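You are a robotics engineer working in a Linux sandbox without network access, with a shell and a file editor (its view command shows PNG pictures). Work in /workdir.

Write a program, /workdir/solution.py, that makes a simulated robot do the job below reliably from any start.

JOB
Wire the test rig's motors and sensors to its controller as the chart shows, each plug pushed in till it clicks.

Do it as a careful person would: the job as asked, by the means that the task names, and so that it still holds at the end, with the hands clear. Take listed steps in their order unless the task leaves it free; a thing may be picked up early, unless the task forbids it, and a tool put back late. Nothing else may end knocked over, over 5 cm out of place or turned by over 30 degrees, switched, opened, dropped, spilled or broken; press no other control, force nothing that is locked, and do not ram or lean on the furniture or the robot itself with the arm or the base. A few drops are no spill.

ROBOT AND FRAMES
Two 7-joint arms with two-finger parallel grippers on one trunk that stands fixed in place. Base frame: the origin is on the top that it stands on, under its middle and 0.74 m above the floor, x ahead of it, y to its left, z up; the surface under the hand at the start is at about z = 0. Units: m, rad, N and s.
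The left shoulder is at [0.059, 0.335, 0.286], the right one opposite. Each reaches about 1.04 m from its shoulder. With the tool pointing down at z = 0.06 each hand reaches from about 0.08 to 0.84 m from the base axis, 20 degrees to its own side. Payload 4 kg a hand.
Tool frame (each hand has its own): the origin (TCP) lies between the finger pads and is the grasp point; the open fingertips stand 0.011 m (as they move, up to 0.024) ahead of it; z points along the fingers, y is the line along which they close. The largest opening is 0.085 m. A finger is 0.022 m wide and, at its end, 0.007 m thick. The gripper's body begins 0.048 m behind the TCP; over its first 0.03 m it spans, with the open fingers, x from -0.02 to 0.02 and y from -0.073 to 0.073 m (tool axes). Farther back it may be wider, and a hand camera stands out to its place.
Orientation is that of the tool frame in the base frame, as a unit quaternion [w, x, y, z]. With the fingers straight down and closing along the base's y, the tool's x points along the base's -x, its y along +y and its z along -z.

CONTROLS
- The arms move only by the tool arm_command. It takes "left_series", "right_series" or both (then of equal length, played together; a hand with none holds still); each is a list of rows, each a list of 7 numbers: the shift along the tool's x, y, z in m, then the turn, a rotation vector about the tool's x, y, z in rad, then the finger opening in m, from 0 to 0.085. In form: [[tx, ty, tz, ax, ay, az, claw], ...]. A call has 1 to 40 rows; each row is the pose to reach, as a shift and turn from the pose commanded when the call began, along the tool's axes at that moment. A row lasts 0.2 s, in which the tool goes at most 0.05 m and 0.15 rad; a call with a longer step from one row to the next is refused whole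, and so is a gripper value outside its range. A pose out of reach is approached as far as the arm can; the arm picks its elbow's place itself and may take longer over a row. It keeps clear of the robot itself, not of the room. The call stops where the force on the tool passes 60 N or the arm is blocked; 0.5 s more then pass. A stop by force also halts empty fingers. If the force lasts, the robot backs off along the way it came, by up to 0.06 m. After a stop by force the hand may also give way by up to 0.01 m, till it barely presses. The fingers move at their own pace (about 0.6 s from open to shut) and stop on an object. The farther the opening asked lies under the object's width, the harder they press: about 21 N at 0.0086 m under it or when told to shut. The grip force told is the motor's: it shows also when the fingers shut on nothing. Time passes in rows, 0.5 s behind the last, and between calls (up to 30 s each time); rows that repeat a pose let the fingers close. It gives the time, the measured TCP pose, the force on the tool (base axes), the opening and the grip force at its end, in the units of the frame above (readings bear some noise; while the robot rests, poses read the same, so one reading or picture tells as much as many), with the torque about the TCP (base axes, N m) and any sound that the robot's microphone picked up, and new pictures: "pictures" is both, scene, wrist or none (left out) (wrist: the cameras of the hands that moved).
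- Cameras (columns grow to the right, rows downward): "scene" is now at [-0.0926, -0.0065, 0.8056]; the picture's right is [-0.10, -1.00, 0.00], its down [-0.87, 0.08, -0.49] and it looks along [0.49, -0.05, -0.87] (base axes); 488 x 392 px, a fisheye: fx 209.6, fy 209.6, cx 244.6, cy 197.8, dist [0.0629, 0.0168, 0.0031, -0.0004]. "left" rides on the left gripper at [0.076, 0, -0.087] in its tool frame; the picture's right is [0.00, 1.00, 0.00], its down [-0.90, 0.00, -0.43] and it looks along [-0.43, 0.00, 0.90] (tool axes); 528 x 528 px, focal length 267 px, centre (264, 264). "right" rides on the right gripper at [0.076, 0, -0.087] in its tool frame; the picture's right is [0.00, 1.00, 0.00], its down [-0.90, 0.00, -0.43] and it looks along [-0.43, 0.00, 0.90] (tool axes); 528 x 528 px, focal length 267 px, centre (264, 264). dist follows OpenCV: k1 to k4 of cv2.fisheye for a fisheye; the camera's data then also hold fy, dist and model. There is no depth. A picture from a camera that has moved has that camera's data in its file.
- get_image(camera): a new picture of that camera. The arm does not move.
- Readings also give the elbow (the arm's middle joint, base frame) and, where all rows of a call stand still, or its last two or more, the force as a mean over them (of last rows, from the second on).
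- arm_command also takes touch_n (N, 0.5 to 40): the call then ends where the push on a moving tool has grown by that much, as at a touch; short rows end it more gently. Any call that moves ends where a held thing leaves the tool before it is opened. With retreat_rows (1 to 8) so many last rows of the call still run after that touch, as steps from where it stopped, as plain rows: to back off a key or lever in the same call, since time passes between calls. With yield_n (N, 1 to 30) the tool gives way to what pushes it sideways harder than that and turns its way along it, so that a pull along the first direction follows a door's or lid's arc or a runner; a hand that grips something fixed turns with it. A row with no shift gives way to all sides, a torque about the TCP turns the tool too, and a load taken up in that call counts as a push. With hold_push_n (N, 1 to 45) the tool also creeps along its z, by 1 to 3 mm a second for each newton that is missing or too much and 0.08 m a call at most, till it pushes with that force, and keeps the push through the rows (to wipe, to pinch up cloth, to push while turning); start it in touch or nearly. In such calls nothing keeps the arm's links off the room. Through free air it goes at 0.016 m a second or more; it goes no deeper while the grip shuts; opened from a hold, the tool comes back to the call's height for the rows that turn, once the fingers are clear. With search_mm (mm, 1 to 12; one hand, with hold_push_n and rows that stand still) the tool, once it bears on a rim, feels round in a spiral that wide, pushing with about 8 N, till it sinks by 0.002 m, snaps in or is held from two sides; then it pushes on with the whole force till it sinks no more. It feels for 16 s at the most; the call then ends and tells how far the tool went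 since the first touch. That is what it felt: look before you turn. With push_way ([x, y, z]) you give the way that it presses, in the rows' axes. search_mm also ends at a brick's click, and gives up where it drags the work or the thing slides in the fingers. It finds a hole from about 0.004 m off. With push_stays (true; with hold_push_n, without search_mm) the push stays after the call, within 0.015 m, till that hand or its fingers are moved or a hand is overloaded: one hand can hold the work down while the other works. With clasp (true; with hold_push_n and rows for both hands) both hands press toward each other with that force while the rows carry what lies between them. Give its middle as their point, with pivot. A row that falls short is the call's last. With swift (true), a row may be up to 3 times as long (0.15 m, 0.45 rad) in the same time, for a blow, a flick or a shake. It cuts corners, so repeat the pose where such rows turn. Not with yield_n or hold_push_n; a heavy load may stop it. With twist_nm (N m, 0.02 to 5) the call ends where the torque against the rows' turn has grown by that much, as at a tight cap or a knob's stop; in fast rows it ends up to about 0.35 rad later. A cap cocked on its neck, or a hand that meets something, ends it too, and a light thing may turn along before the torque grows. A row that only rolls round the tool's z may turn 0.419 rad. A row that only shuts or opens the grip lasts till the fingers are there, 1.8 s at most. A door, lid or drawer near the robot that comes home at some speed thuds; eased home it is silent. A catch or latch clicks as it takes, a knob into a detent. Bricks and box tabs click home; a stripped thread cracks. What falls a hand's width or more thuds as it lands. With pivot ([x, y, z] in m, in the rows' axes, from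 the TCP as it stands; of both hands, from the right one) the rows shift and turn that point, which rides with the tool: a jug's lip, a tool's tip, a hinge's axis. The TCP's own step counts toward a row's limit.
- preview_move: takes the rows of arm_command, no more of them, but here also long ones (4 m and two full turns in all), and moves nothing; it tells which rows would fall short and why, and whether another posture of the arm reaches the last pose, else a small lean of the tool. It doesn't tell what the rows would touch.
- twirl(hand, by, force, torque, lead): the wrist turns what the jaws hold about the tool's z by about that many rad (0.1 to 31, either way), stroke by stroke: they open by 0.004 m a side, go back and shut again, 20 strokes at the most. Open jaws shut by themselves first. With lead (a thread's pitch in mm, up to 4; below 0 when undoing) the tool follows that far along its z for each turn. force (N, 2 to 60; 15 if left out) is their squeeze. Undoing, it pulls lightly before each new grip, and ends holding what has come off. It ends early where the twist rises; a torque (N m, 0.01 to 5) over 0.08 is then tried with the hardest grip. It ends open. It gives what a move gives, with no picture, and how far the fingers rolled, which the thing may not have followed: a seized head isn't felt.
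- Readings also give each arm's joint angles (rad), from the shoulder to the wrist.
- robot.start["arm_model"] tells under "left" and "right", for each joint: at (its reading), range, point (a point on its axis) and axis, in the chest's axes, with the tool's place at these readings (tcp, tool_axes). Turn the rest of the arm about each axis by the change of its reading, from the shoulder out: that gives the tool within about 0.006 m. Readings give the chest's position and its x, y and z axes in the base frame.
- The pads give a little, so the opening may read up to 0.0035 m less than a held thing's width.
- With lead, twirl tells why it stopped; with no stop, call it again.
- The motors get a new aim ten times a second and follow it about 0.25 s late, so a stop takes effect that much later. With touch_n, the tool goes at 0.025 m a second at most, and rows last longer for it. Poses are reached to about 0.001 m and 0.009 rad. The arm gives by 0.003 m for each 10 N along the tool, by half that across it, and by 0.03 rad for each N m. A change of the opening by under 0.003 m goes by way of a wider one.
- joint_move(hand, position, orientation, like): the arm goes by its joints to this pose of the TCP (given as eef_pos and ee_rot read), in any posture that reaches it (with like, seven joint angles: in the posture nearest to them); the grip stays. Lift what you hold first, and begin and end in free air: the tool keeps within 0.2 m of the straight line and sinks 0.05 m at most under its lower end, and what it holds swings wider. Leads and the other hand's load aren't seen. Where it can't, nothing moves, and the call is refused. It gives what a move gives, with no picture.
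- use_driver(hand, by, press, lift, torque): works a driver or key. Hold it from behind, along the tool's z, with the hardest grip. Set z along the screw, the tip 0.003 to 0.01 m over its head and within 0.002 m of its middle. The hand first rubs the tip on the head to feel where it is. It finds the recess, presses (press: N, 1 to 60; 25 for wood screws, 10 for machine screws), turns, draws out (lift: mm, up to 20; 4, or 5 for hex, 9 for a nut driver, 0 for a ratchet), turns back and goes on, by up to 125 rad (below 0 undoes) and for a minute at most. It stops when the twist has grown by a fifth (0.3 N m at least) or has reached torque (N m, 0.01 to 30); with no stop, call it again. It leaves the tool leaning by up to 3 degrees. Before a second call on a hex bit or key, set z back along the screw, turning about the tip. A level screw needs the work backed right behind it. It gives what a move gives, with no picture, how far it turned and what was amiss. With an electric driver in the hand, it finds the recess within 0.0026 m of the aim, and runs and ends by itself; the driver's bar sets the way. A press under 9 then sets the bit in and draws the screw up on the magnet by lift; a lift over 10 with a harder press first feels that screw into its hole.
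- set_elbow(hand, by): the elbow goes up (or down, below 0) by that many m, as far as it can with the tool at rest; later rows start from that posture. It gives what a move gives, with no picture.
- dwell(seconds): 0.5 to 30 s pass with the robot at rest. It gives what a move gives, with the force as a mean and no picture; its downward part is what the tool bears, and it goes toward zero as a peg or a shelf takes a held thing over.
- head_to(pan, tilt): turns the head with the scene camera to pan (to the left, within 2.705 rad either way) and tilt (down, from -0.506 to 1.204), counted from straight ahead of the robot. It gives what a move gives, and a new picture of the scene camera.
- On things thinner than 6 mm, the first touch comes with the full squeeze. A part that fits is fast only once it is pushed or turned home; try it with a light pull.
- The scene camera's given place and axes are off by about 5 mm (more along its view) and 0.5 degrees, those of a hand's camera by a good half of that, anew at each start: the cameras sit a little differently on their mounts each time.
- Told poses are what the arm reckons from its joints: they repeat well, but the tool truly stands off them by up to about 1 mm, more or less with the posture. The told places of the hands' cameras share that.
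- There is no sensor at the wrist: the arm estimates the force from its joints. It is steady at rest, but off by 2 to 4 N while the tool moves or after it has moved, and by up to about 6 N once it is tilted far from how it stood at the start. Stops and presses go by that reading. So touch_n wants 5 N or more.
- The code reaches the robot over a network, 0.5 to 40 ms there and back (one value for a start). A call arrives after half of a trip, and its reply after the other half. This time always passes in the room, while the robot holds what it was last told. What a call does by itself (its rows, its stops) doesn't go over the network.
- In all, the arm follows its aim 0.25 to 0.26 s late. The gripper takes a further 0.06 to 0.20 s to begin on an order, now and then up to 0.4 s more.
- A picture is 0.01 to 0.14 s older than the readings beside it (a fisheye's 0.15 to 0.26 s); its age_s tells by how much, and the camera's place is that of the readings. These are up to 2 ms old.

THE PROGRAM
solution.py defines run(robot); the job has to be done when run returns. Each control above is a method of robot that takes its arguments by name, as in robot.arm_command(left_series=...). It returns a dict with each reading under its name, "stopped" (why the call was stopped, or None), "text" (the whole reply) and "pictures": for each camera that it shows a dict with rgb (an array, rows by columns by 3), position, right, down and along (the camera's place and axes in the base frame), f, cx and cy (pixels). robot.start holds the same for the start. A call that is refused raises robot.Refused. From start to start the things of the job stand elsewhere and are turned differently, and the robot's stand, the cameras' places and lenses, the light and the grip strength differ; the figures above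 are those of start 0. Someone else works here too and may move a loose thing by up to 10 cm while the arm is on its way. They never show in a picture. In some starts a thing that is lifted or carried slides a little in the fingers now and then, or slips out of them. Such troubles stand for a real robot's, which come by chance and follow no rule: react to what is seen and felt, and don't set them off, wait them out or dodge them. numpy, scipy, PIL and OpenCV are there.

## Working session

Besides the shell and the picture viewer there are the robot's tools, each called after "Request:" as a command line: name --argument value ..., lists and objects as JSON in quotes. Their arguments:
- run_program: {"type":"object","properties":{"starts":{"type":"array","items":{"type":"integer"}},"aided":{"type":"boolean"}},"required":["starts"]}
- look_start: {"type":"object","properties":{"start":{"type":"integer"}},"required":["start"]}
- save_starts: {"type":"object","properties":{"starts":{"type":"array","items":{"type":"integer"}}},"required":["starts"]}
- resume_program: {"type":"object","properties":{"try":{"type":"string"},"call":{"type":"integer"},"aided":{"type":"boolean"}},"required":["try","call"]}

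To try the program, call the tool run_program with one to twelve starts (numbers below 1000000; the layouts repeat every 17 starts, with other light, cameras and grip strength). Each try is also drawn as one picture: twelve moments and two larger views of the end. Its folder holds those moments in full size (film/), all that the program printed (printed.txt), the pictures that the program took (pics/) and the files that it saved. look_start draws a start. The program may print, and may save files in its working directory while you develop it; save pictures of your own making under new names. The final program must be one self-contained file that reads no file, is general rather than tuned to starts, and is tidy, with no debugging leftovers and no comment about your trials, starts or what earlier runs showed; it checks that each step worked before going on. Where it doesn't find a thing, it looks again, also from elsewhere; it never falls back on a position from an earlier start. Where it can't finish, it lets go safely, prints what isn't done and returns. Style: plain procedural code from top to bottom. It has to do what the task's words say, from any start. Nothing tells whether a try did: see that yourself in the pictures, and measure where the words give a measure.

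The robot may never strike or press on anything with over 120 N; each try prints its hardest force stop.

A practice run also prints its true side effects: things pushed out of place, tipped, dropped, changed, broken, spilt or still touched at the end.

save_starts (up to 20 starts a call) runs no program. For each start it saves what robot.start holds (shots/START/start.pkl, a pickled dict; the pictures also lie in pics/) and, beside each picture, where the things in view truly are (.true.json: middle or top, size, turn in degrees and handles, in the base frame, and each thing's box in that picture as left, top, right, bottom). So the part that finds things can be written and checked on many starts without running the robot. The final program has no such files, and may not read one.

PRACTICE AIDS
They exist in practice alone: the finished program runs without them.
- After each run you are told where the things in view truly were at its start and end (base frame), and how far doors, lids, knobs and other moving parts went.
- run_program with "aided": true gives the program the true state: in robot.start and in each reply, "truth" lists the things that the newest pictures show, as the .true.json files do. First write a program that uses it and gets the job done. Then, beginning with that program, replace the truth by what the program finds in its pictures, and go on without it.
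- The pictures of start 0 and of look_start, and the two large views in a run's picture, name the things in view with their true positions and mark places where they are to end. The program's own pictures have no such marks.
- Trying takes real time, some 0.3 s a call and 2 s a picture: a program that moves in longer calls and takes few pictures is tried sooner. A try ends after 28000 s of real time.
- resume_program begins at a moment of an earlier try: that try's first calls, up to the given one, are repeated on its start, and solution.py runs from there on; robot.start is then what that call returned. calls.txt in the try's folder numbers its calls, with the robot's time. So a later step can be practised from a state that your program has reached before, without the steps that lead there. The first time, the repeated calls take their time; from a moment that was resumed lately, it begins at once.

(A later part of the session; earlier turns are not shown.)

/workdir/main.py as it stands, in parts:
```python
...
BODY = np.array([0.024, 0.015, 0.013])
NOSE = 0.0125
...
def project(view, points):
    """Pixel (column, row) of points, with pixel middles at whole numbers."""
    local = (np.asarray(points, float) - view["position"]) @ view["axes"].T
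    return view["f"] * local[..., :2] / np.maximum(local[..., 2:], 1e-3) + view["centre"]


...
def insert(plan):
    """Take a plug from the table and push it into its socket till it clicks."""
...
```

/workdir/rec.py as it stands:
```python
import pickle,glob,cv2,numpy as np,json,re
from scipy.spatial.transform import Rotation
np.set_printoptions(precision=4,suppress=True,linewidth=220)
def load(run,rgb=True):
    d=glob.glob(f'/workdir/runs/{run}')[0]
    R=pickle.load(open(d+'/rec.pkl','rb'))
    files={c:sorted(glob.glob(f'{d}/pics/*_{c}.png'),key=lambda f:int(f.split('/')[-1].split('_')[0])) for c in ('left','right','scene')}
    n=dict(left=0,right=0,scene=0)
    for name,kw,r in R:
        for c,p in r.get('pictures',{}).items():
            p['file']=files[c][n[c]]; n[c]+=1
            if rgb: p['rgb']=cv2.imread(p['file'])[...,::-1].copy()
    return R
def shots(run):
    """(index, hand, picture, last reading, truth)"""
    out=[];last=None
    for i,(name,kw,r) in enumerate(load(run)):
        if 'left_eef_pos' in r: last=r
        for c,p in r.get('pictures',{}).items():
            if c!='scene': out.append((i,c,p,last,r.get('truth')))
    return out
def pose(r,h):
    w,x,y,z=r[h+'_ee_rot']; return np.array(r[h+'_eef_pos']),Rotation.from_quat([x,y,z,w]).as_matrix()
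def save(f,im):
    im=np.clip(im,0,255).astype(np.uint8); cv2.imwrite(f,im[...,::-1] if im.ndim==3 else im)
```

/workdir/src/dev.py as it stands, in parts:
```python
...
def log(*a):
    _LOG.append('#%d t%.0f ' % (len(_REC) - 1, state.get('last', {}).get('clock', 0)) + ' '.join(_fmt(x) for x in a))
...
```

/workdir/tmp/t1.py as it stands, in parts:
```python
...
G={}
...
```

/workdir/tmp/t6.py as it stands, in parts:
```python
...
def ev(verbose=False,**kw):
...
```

View /workdir/tmp/g.png

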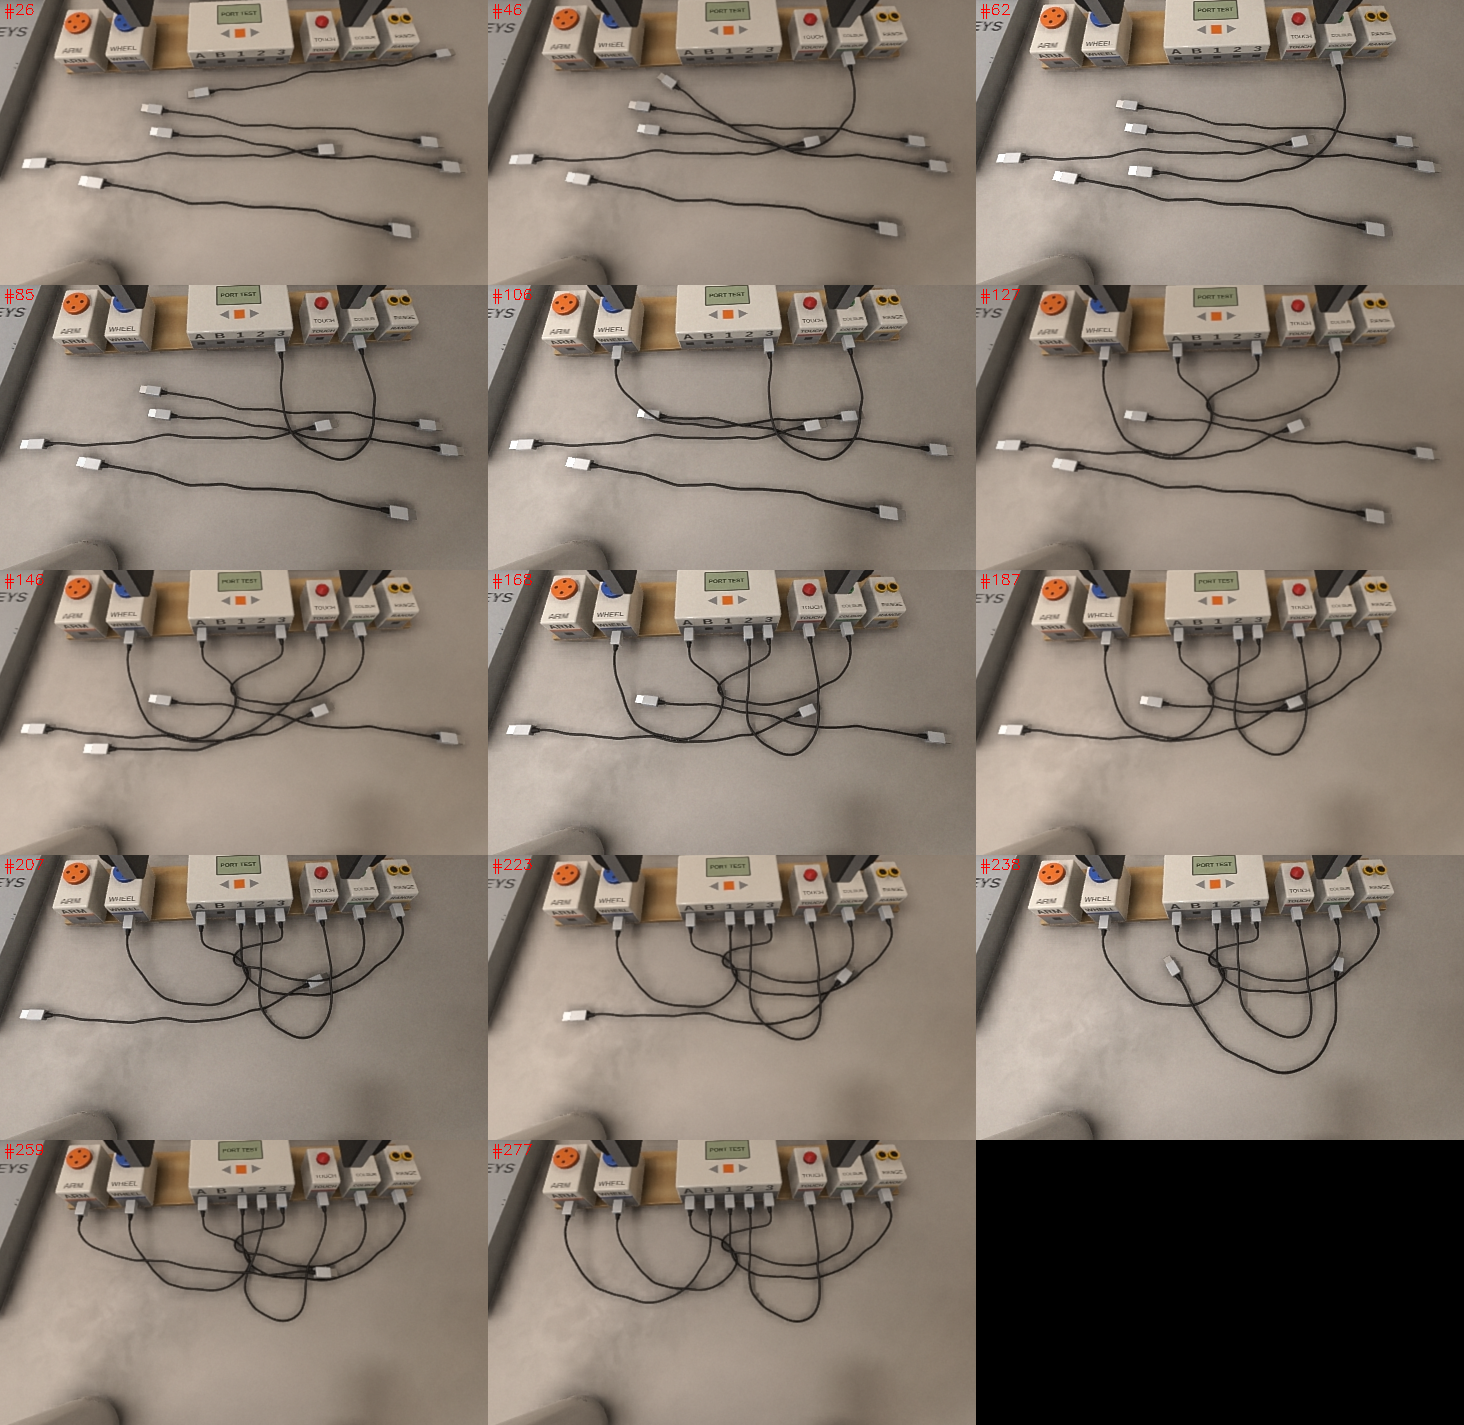

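```bash
cd /workdir/tmp && cat t1.py && python t6.py && grep -h -o "stopped=.*" ../runs/00[5-9]*/log.txt | sed 's/[0-9.-]\+/N/g' | sort | uniq -c | sort -rn | cut -c1-330 | head -30
```

```text
import sys; sys.path.insert(0,'/workdir')
import rec
from rec import np,cv2,save
G={}
def build(parts,extra=''):
    exec(''.join(open(f'/workdir/src/{p}.py').read() for p in parts)+extra,G); return G
class Fake:
    def __init__(s,h,p): s.h=h;s.p=p
    def get_image(s,camera): return {'pictures':{camera:s.p}}
def mk(shot):
    i,h,p,r,t=shot
    G['state'].update(robot=Fake(h,p),last=r); G['state'].setdefault('mount',dict(left=G['CAMERA'],right=G['CAMERA']))
    v=G['look'](h); v['truth']=t; v['hand']=h; v['i']=i; v['gap']=r[h+'_finger_gap']; return v
def views(run):
    S=rec.shots(run); G['state']['mount']=dict(left=G['CAMERA'],right=G['CAMERA'])
    V=[mk(s) for s in S]
    for h in ('left','right'):
        G['state']['mount'][h]=G['find_mount']([v for v in V if v['hand']==h and v['gap']>0.083][:4])
    return [mk(s) for s in S]
007_start0 40 1 al 1.6 dr -0.00 sc 3.79 tilt 91 [ 2.3 -0.4  1. ]
007_start0 106 1 al 0.8 dr -0.00 sc 3.72 tilt 90 [ 2.2 -0.7 -0.1]
007_start0 330 0 al 0.2 dr 0.08 sc 3.69 tilt 85 [ 1.5 -0.5 -0.4]
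007_start0 332 1 al 0.2 dr 0.08 sc 3.86 tilt 85 [ 1.4 -0.1 -0.4]
007_start1 195 0 al -1.0 dr -0.14 sc 3.72 tilt 99 [ 0.  -1.1  1. ]
007_start1 197 1 al -0.8 dr -0.12 sc 3.16 tilt 100 [-0.1 -1.5  2.8]
007_start10 38 1 al -1.2 dr 0.02 sc 3.44 tilt 90 [-2.1 -0.6  1.3]
007_start10 257 0 al -0.2 dr -0.00 sc 2.75 tilt 87 [ 2.   0.7 -3. ]
007_start10 294 1 al 1.0 dr 0.18 sc 3.37 tilt 81 [-4.1  2.7  1.7]
007_start10 360 0 al -5.2 dr 0.32 sc 2.28 tilt 72 [-0.2 -0.4  0.3]
007_start10 362 1 al 0.2 dr 0.10 sc 3.43 tilt 72 [  5.2   1.7 -12.5]
007_start10 384 0 al -1.4 dr -0.04 sc 2.30 tilt 71 [  7.8   4.5 -21.3]
007_start10 386 1 al -1.8 dr -0.00 sc 2.98 tilt 71 [  7.8   2.8 -18.8]
007_start10 410 0 al -2.8 dr -0.00 sc 2.23 tilt 66 [ 10.1   3.  -24. ]
007_start10 412 1 al -2.6 dr -0.00 sc 3.13 tilt 66 [ 10.    3.9 -24. ]
007_start12 33 0 al 1.0 dr -0.00 sc 3.62 tilt 90 [ 2.6 -0.5 -0. ]
007_start12 35 1 al 0.8 dr 0.02 sc 3.72 tilt 90 [ 2.4 -0.1  1.2]
007_start12 114 0 al 1.2 dr -0.04 sc 3.69 tilt 90 [ 2.5  1.  -2.3]
007_start12 116 1 al 0.8 dr 0.02 sc 3.78 tilt 90 [2.3 0.1 1.4]
007_start12 137 1 al 1.6 dr -0.00 sc 3.84 tilt 90 [ 2.9 -0.3 -0.1]
007_start12 177 0 al 0.6 dr -0.00 sc 3.65 tilt 90 [ 2.7 -0.5 -0. ]
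007_start12 179 1 al 0.6 dr 0.02 sc 3.73 tilt 90 [ 2.2 -0.7  1. ]
007_start12 246 0 al 0.8 dr 0.02 sc 3.32 tilt 87 [ 2.6  0.5 -1.9]
007_start12 248 1 al 0.6 dr 0.06 sc 3.53 tilt 87 [ 2.7 -0.1  0.4]
007_start12 266 0 al -1.6 dr 0.16 sc 3.57 tilt 81 [2.3 0.1 0.2]
007_start12 268 1 al -2.2 dr 0.16 sc 3.91 tilt 81 [2.2 0.1 0.1]
009_start12 82 0 al 1.0 dr -0.00 sc 3.48 tilt 90 [ 2.5 -0.5 -0. ]
009_start12 84 1 al 1.6 dr 0.02 sc 3.42 tilt 90 [ 2.5 -1.1  1. ]
009_start12 92 1 al 1.2 dr -0.00 sc 3.41 tilt 89 [ 2.3 -0.4 -0.9]
009_start12 110 1 al 1.0 dr -0.00 sc 3.42 tilt 89 [ 2.7 -0.4 -0.8]
009_start12 131 1 al 0.8 dr -0.00 sc 3.47 tilt 90 [ 2.3 -0.6 -0.3]
{} 0 46 med [ 0.3 -0.5 -0. ] mad [0.7 0.2 0.4] bad 2 9
{} 1 61 med [ 0.6 -0.3  0.8] mad [0.9 0.3 0.7] bad 3 17
     70 stopped=None | every row is in reach
     35 stopped=None | heard: snap
     19 stopped=None | heard: pop
      7 stopped=stopped in row N (left hand): it sank and bears again, or is held from two sides; the commanded pose is now the measured one | the left tool went since the first touch: [N, N, N] | heard: snap | stopped in row N (left hand): it sank and bears again, or is held from two sides; the commanded pose is now the measure
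      6 stopped=stopped in row N (right hand): it sank and bears again, or is held from two sides; the commanded pose is now the measured one | the right tool went since the first touch: [N, N, N] | heard: snap | stopped in row N (right hand): it sank and bears again, or is held from two sides; the commanded pose is now the meas
      5 stopped=stopped in row N (right hand): the force on the tool changed by as much as was asked; the commanded pose now lies on the row's line, as far along as the tool got | stopped in row N (right hand): the force on the tool changed by as much as was asked; the commanded pose now lies on the row's line, as far along as t
      4 stopped=stopped in row N (left hand): the force on the tool changed by as much as was asked; the commanded pose now lies on the row's line, as far along as the tool got | stopped in row N (left hand): the force on the tool changed by as much as was asked; the commanded pose now lies on the row's line, as far along as the
      2 stopped=stopped in row N (left hand): the force on the tool changed by as much as was asked; the commanded pose now lies on the row's line, as far along as the tool got | heard: snap | stopped in row N (left hand): the force on the tool changed by as much as was asked; the commanded pose now lies on the row's line, as fa
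      2 stopped=stopped in row N (left hand): it sank and bears again, or is held from two sides; the commanded pose is now the measured one | the left tool went since the first touch: [N, N, N] | stopped in row N (left hand): it sank and bears again, or is held from two sides; the commanded pose is now the measured one
      2 stopped=None | the left tool went since the first touch: [N, N, N]
      1 stopped=None | the left tool went since the first touch: [N, N, N] | heard: snap
      1 stopped=None | left hand out of reach, approached as far as the arm can: row N (row N: the arm would meet the other arm; short by N m and N rad)
      1 stopped=None | heard: thud
```

```bash
cd /workdir/tmp && cat > t7.py <<'E'
from t6 import *
ims=[]
for run,v,p,t in D:
    if (run,v['i']) in [('007_start10',i) for i in (38,257,294,360,362,384,386,410,412)]+[('007_start12',i) for i in (33,35,266,268)]+[('007_start1',195),('007_start1',197)] or (run=='007_start10' and v['i'] in (292,36)):
        c=G['project'](v,v['tcp']+v['tool']@[0,0,0.02]).astype(int)
        im=np.ascontiguousarray(v['rgb'][c[1]-75:c[1]+50,c[0]-30:c[0]+30][::-1,::-1])
        im=cv2.resize(im,None,fx=3.5,fy=3.5,interpolation=cv2.INTER_CUBIC)
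        cv2.putText(im,'%s %d t%d'%(run[9:],v['i'],t['tilt']),(3,14),0,0.5,(255,255,0),1); ims.append(im)
while len(ims)%9: ims.append(ims[0]*0)
save('g.png',np.vstack([np.hstack(ims[i:i+9]) for i in range(0,len(ims),9)]))
E
python t7.py
```

```text
(no output)
```

View /workdir/tmp/g.png

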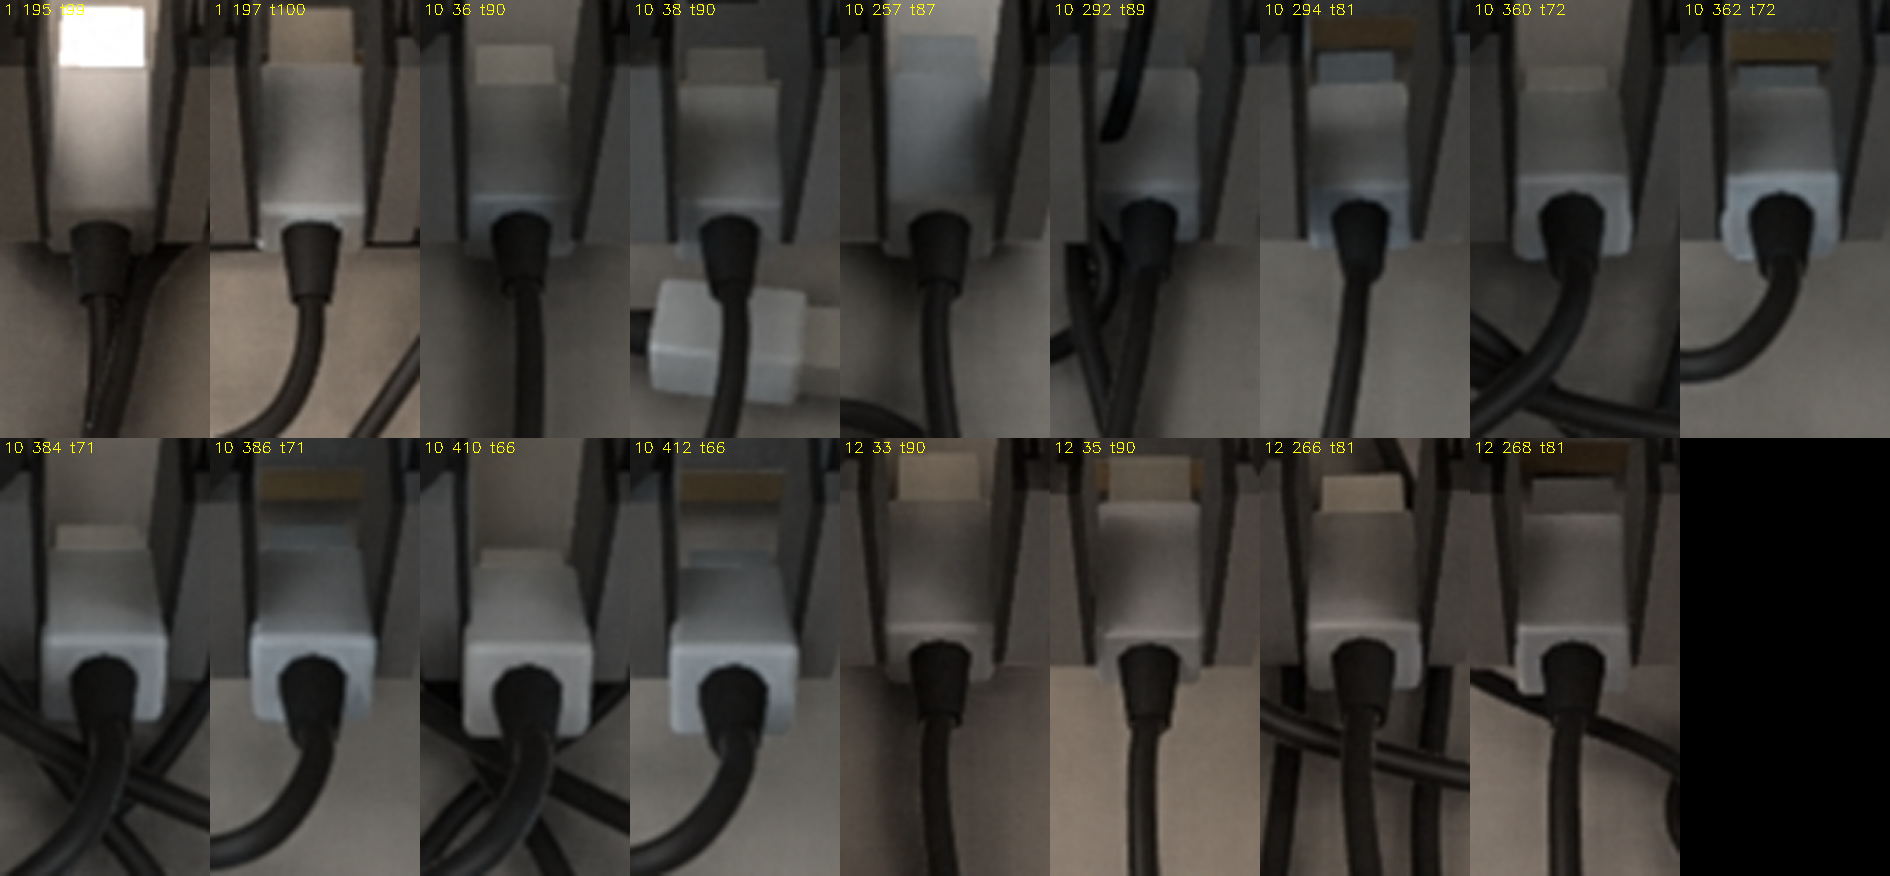

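```bash
cd /workdir/tmp && cat > inhand.py <<'E'
NOSE_HEIGHT = 0.0072
def resting_height(droop):
    """Height of a plug's middle when it lies on the table with its nose down by this angle."""
    return np.maximum(BODY[2] / 2 * np.cos(droop) + BODY[0] / 2 * abs(np.sin(droop)),
                      NOSE_HEIGHT / 2 * np.cos(droop) + (BODY[0] / 2 + NOSE) * np.sin(droop))

def fit_hold(view, hold, W=(1,1,1,2,1,1), sat=0.25, prior=1.5, pa=40, d=1.2, col=2):
    position, axes = view['tcp'], view['tool']
    along, droop = (each.ravel()[:, None] for each in np.meshgrid(np.arange(-0.016, 0.008, 0.0002), np.arange(-0.24, 0.55, 0.02)))
    nose = np.cos(droop) * hold["nose"] - np.sin(droop) * hold["top"]
    top = np.cos(droop) * hold["top"] + np.sin(droop) * hold["nose"]
    middle = hold["middle"] + along * hold["nose"] + (resting_height(droop) - BODY[2] / 2) * hold["top"]
    image = np.log(view['rgb'] + 10)
    score = -prior * abs(droop[:,0]) - pa*abs(along[:,0]+0.022*np.clip(droop[:,0],0,1))
    edges = ((0.0245, 0.0036, (-0.004, 0.004)), (0.0117, 0.0062, (-0.005, 0.005)), (-0.0117, 0.0062, (-0.005, 0.005)), (-0.012, 0.004, (-0.001, 0.001)), (-0.012, -0.0062, (0.005, 0.006)), (-0.022,-0.001,(0.0022,0.0026)))
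    for k,(a, z, (y0, y1)) in enumerate(edges):
        ys = np.linspace(y0, y1, 6); ys = np.r_[ys, -ys]
        pts = position + ((middle + a * nose + z * top)[:, None] + ys[:, None] * [0, 1, 0]) @ axes.T
        px = project(view, pts).astype(np.float32)
        before, after = (cv2.remap(image, px[..., 0], px[..., 1] + e, cv2.INTER_LINEAR).mean(1) for e in (-d, d))
        step = after - before
        s = np.clip(step.mean(1), 0, None) if k == 3 else np.clip(-step.mean(1), 0, None) if k==5 else np.linalg.norm(step, axis=1)/1.73 + col*np.ptp(step,axis=1)
        score = score + W[k] * s / (s + sat)
    b = score.argmax()
    return along[b,0], droop[b,0], score[b], {"middle": middle[b], "nose": nose[b], "top": top[b]}
E
cat > t8.py <<'E'
from t6 import *
for kw in (dict(W=(1,1,1,2,1,0)),dict(),dict(W=(1,1,1,2,1,0),prior=0.7),dict(W=(1,1,1,2,1,0),prior=1,sat=0.15),dict(W=(1,1,1,2,1,0),prior=1,pa=20),dict(W=(0.6,1,1.5,2,1,0),prior=1),dict(W=(1,1,1,3,1,0),prior=1,sat=0.4)): ev(**kw)
ev(True,W=(1,1,1,2,1,0))
E
python t8.py | grep -v -E "tilt (89|90|91) \[ ?-?[0-2]\.[0-9]? +-?[01]\.[0-9]? +-?[0-2]\."
```

```text
{'W': (1, 1, 1, 2, 1, 0)} 0 46 med [ 0.2 -0.5  0.1] mad [0.7 0.2 0.5] bad 0 6
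{'W': (1, 1, 1, 2, 1, 0)} 1 61 med [ 0.4 -0.3  0.9] mad [0.9 0.3 0.7] bad 2 17
{} 0 46 med [ 0.1 -0.5  0.1] mad [0.6 0.3 1. ] bad 0 6
{} 1 61 med [ 0.4 -0.3  1. ] mad [0.9 0.3 0.7] bad 2 17
{'W': (1, 1, 1, 2, 1, 0), 'prior': 0.7} 0 46 med [ 0.1 -0.5  0.4] mad [0.7 0.3 0.6] bad 0 6
{'W': (1, 1, 1, 2, 1, 0), 'prior': 0.7} 1 61 med [ 0.4 -0.4  1.1] mad [0.9 0.3 0.6] bad 2 16
{'W': (1, 1, 1, 2, 1, 0), 'prior': 1, 'sat': 0.15} 0 46 med [ 0.2 -0.5  1. ] mad [0.7 0.3 1. ] bad 0 6
{'W': (1, 1, 1, 2, 1, 0), 'prior': 1, 'sat': 0.15} 1 61 med [ 0.5 -0.3  1.1] mad [0.9 0.3 0.6] bad 2 18
{'W': (1, 1, 1, 2, 1, 0), 'prior': 1, 'pa': 20} 0 46 med [ 0.1 -0.5  0.4] mad [0.7 0.3 0.6] bad 0 6
{'W': (1, 1, 1, 2, 1, 0), 'prior': 1, 'pa': 20} 1 61 med [ 0.4 -0.4  1.1] mad [0.9 0.3 0.5] bad 2 17
{'W': (0.6, 1, 1.5, 2, 1, 0), 'prior': 1} 0 46 med [ 0.2 -0.5 -0. ] mad [0.6 0.2 0.9] bad 0 7
{'W': (0.6, 1, 1.5, 2, 1, 0), 'prior': 1} 1 61 med [ 0.5 -0.3  1. ] mad [0.9 0.3 0.7] bad 2 17
{'W': (1, 1, 1, 3, 1, 0), 'prior': 1, 'sat': 0.4} 0 46 med [ 0.1 -0.5  0.1] mad [0.6 0.3 0.4] bad 0 6
{'W': (1, 1, 1, 3, 1, 0), 'prior': 1, 'sat': 0.4} 1 61 med [ 0.4 -0.3  0.4] mad [0.8 0.3 0.7] bad 2 16
007_start0 330 0 al -0.4 dr 0.10 sc 3.77 tilt 85 [ 0.9 -0.8  0.7]
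007_start0 332 1 al 0.2 dr 0.08 sc 3.92 tilt 85 [ 1.4 -0.1 -0.4]
007_start1 195 0 al -1.0 dr -0.14 sc 3.95 tilt 99 [ 0.  -1.1  1. ]
007_start1 197 1 al -0.8 dr -0.12 sc 3.36 tilt 100 [-0.1 -1.5  2.8]
007_start10 294 1 al 1.0 dr 0.18 sc 3.50 tilt 81 [-4.1  2.7  1.7]
007_start10 360 0 al -5.6 dr 0.34 sc 3.01 tilt 72 [-0.7 -0.4  1.5]
007_start10 362 1 al -5.2 dr 0.32 sc 3.66 tilt 72 [-0.5 -0.2  0.1]
007_start10 384 0 al -10.6 dr 0.36 sc 3.04 tilt 71 [-0.9 -0.1  1.6]
007_start10 386 1 al -5.8 dr 0.20 sc 3.11 tilt 71 [ 4.4  0.2 -7.3]
007_start10 410 0 al -13.4 dr 0.42 sc 2.91 tilt 66 [-0.2 -0.3  0.1]
007_start10 412 1 al -2.6 dr -0.00 sc 3.18 tilt 66 [ 10.    3.9 -24. ]
007_start12 246 0 al 0.8 dr 0.02 sc 3.35 tilt 87 [ 2.6  0.5 -1.9]
007_start12 248 1 al 0.6 dr 0.06 sc 3.57 tilt 87 [ 2.7 -0.1  0.4]
007_start12 266 0 al -1.6 dr 0.16 sc 3.83 tilt 81 [2.3 0.1 0.2]
007_start12 268 1 al -2.2 dr 0.16 sc 4.23 tilt 81 [2.2 0.1 0.1]
{'W': (1, 1, 1, 2, 1, 0)} 0 46 med [ 0.2 -0.5  0.1] mad [0.7 0.2 0.5] bad 0 6
{'W': (1, 1, 1, 2, 1, 0)} 1 61 med [ 0.4 -0.3  0.9] mad [0.9 0.3 0.7] bad 2 17
```

```bash
cd /workdir && python tmp/lg.py 009_start0 | cut -c1-110 | sed -n 2,48p; grep -h -B3 -A3 "pop" runs/007*/log.txt | cut -c1-200 | grep -v -E "would_reach|look_closely"
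```

```text
#4 REFUSED joint_move it found no way there; nothing moved
#5 REFUSED joint_move it found no way there; nothing moved
#10 REFUSED joint_move it found no way there; nothing moved
#31 t72 PLAN insert left [ 0.241 -0.252 0.006] yaw:-1.570 0.080 -0.265
#40 t92 slid -0.0001 mouth [-0. -0.0005 0.036 ]
#44 t96 PRE fast 0 [-17.2 0.4 0.1] [-1.1 0.4 0.6]
#45 t97 in [-8.5 0. -0.2] [-3.7 2.3 2.4]
#46 heard: snap
#46 t98 stroke 0.006 [-0.2 0.2 -0.4] [-1.7 0.2 0.2] SNAP
#47 heard: pop
#47 t99 out [-29.9 0.3 -0.8] [-0.7 1.2 -0.3]
#49 t101 slid 0.0001 mouth [-0.0025 0. 0.036 ]
#53 t105 PRE slow 0 [-16.8 0.7 -0.8] [-0.4 1. -0.4]
#54 t107 in [-8.8 0.3 -0.3] [-3.6 1.8 -0.7]
#55 heard: snap
#55 t109 stroke 0.006 [ 0.6 0. -0.4] [-2.4 -1.2 -2.2] SNAP
#56 RIG (0.394, -0.029, -93.0)
#56 heard: pop
#56 t110 out [-27.9 0.8 0.8] [-0.7 0.9 1.1]
#58 t111 slid -0.0001 mouth None
#58 t111 end False [-0.0392 0.0017 0.0001] [-0.5 1.1 0.4]
#65 t127 real time 249.7738 cpu 7.3693
#300 t520 PLAN insert right {at:[0.1446 0.0276 0.0065] yaw:1.7671 sure:0.9795} pitch 0.0800 0.0000 socket 0.1838 cost 1.8370 None None
#308 t532 take [right, {at:[0.1446 0.0276 0.0065] yaw:1.7671 sure:0.9795}, 0.0800, 0.0000] -> {at:[0.1433 0.0281 0.0065] yaw:1.7671 sure:0.9725}
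#311 arm_command stopped=None | heard: pop
#313 t541 let_go [right] -> None
#324 preview_move stopped=None | every row is in reach
--
#237 t438 PLAN shift left {at:[ 0.2892 -0.1954  0.0065] yaw:-1.2994 sure:0.9159} pitch 0.0800 0.1700 socket 0.0332 cost 0.5350 [19.7007 21.      1.1808] {at:[ 0.1092 -0.1234  0.0065] yaw:-2.5341}
#242 t446 take [left, {at:[ 0.2892 -0.1954  0.0065] yaw:-1.2994 sure:0.9159}, 0.0800, 0.1700] -> {at:[ 0.287  -0.1978  0.0065] yaw:-1.3144 sure:1.0000}
#243 arm_command stopped=None | heard: pop
#247 t458 let_go [left, 0.0230] -> None
#251 preview_move stopped=None | every row is in reach
--
#325 t581 PLAN shift left {at:[ 0.285  -0.1123  0.0065] yaw:0.2263 sure:0.5981} pitch 0.0800 0 socket -0.0656 cost 0.8339 [21.      3.2714 21.    ] {at:[ 0.195  -0.0943  0.0065] yaw:0.8211}
#330 t590 take [left, {at:[ 0.285  -0.1123  0.0065] yaw:0.2263 sure:0.5981}, 0.0800, 0] -> {at:[ 0.2879 -0.1137  0.0065] yaw:0.2413 sure:0.6606}
#331 arm_command stopped=None | heard: pop
#335 t600 let_go [left, 0.0230] -> None
#338 preview_move stopped=None | every row is in reach
```

```bash
cd /workdir && cat tmp/lay.py && python tmp/lay.py; ls -t tmp/*.png | head -3
```

```text
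import json,glob,numpy as np,cv2
W=[]
for s in range(17):
    T=json.load(open(glob.glob(f'shots/{s}/**/*scene.true.json',recursive=True)[0]))
    T=T if isinstance(T,list) else T.get('things',T)
    im=np.full((230,500,3),255,np.uint8)
    P=lambda p:(int(250-p[1]*500),int(215-p[0]*500))
    cv2.circle(im,P((0,0)),20,(0,0,0),-1)
    for sy in (1,-1): cv2.circle(im,P((0.06,0.333*sy)),30,(200,200,200),-1)
    for t in T:
        if t['name']=='test rig':
            c=np.array(t['centre'][:2]); a=np.radians(t['yaw']+90); h=np.array([np.cos(a),np.sin(a)]); l=np.array([-h[1],h[0]])
            f=c-0.059*h
            cv2.line(im,P(f+0.31*l),P(f-0.31*l),(0,100,200),2)
            for k in (.265,.185,.066,.033,0,-.033,-.066,-.135,-.2,-.265): cv2.circle(im,P(f+k*l),3,(0,0,200),-1)
            for d in (0.1,0.2): cv2.line(im,P(f+0.31*l-d*h),P(f-0.31*l-d*h),(220,220,220),1)
            cv2.putText(im,'%d face %.3f %.3f'%(s,*f),(3,14),0,0.5,(0,0,0),1)
        if t['name']=='lead plug':
            c=np.array(t['centre'][:2]); a=np.radians(t['yaw']+90); h=np.array([np.cos(a),np.sin(a)])
            cv2.line(im,P(c-0.02*h),P(c+0.02*h),(200,100,0),6)
        if t['name']=='black lead':
            q=np.array(t['corners'])[:,:2]; q=q[np.argsort(q[:,1])]
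            cv2.polylines(im,[np.array([P(p) for p in q])],False,(0,0,0),1)
    W.append(cv2.copyMakeBorder(im,1,1,1,1,0))
W.append(W[0]*0)
cv2.imwrite('tmp/g.png',np.vstack([np.hstack(W[i:i+3]) for i in range(0,18,3)]))
tmp/g.png
tmp/a.png
tmp/b.png
```

View /workdir/tmp/g.png

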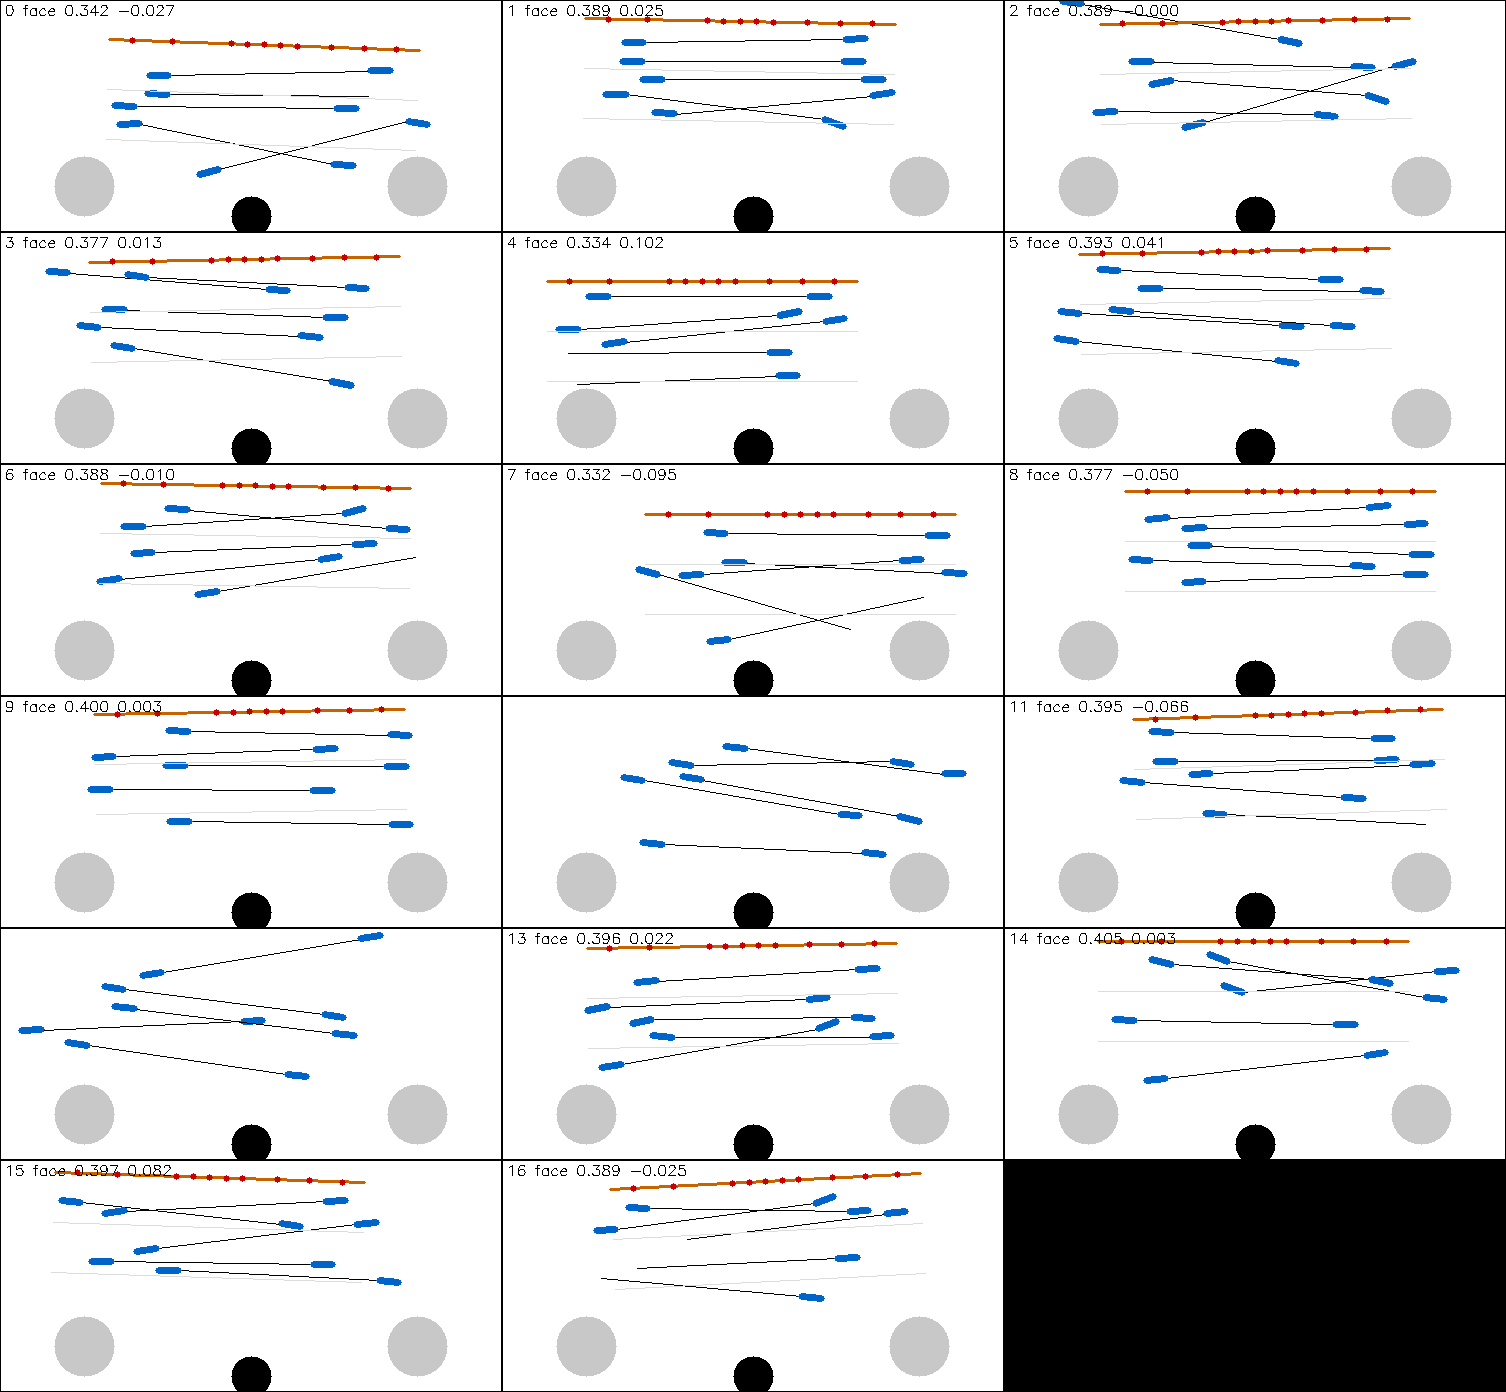

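```bash
cd /workdir && cat > tmp/t9.py <<'E'
import sys; sys.path.insert(0,'/workdir')
from rec import *
import os
for d in sorted(glob.glob('runs/00[679]*')):
    R=load(os.path.basename(d),False)
    for i,(n,kw,r) in enumerate(R):
        for h in ('left','right'):
            s=kw.get(h+'_series')
            if n=='arm_command' and s and len(s)==1 and s[0][6]==0 and np.linalg.norm(s[0][:3])<0.001 and 'hold_push_n' not in kw and h+'_eef_pos' in r:
                p,a=pose(r,h); roll=np.arcsin(a[2,1]); tip=p+0.0245*a[:,2]
                if p[2]<0.035 and abs(roll)>0.05:
                    nx=[R[j][2].get(h+'_finger_gap') for j in range(i+1,i+4)]
                    print(d[5:],i,h,'roll %.2f pitch %.2f tipz %.4f gap %.4f'%(roll,np.arcsin(a[2,0]),tip[2],r[h+'_finger_gap']),nx,np.round(r[h+'_ft_force'],1))
E
python tmp/t9.py
```

```text
007_start0 207 left roll -0.17 pitch -0.08 tipz 0.0048 gap 0.0161 [0.0161, 0.0161, 0.0227] [-0.3  0.4 -0.4]
007_start0 285 right roll 0.17 pitch -0.18 tipz 0.0067 gap 0.0161 [0.0161, 0.0161, 0.0234] [1.  1.3 2.6]
007_start1 35 right roll -0.33 pitch -0.07 tipz 0.0085 gap 0.0000 [0.0228, 0.0228, 0.0228] [0.6 0.8 2.1]
007_start10 242 left roll 0.17 pitch -0.08 tipz 0.0054 gap 0.0155 [0.0155, 0.0155, 0.0233] [ 1.1  0.8 -0.3]
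007_start12 54 right roll -0.31 pitch -0.42 tipz 0.0117 gap 0.0155 [0.0155, 0.0155, 0.0236] [-1.4  0.6  1.7]
```

```bash
cd /workdir && cp -r src tmp/src_007 && python - <<'E'
import sys; sys.path.insert(0,'.')
from rec import *
R=load('009_start0',False)
print([k for k in R[46][2]]); print(R[46][2]['text'][-400:]); print(R[49][2].get('truth')[:3] if R[49][2].get('truth') else None)
g=[]
for run in ('007_start0','007_start1','007_start10','007_start12'):
    R=load(run,False)
    for i,(n,kw,r) in enumerate(R):
        for h in ('left','right'):
            s=kw.get(h+'_series')
            if n=='arm_command' and s and len(s)==1 and s[0][6]==0 and np.linalg.norm(s[0][:3])<0.001 and pose(r,h)[0][2]<0.035 and 'hold_push_n' not in kw: g.append(r[h+'_finger_gap'])
print(np.array(sorted(g))*1000)
E
```

```text
['stopped', 'text', 'clock', 'left_eef_pos', 'left_ee_rot', 'left_ft_force', 'left_ft_torque', 'left_finger_gap', 'left_grip_force', 'left_joint angles', 'left_elbow', 'right_eef_pos', 'right_ee_rot', 'right_ft_force', 'right_ft_torque', 'right_finger_gap', 'right_grip_force', 'right_joint angles', 'right_elbow', "left joints allow a turn about the tool's z of", 'chest position', 'chest axes', 'head pan, tilt', 'heard', 'truth', 'pictures']
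ght_ft_torque: [0.03, 0.05, 0.19]
right_finger_gap: 0.0851
right_grip_force: 0.1
right_joint angles: [-0.815, 0.335, -1.686, 1.164, -2.335, -1.436, -0.654]
right_elbow: [0.141, -0.435, 0.6848]
left joints allow a turn about the tool's z of: [4.712, -1.745]
chest position: [0.0, -0.0, 0.2859]
chest axes: [[1.0, 0.0, 0.0], [0.0, 1.0, 0.0], [0.0, 0.0, 1.0]]
head pan, tilt: [-0.096, 1.058]
heard: snap
[{'name': 'black lead', 'centre': [0.159, -0.124, 0.003], 'corners': [[0.094, 0.064, 0.007], [0.189, -0.314, 0.007], [0.189, -0.314, 0.007], [0.094, 0.064, 0.007]], 'top_z': 0.007}, {'name': 'lead plug', 'centre': [0.088, 0.084, 0.007], 'size': [0.015, 0.013, 0.047], 'yaw': 16.0, 'tilt': 90, 'foot_top_z': [0.0, 0.013]}, {'name': 'lead plug', 'centre': [0.186, -0.336, 0.007], 'size': [0.015, 0.013, 0.047], 'yaw': 171.0, 'tilt': 90, 'foot_top_z': [0.0, 0.013]}]
[ 0.   2.2  2.2  3.   3.   3.1  3.1  3.3 14.7 14.7 14.7 14.7 14.7 14.7 14.8 14.8 14.8 14.8 14.8 14.8 14.8 14.8 14.9 14.9 14.9 15.  15.  15.  15.  15.  15.  15.  15.  15.2 15.2 15.2 15.2 15.2 15.2 15.2 15.2 15.2 15.2
 15.2 15.2 15.2 15.2 15.2 15.2 15.2 15.2 15.2 15.2 15.2 15.5 15.5 16.1 16.1]
```

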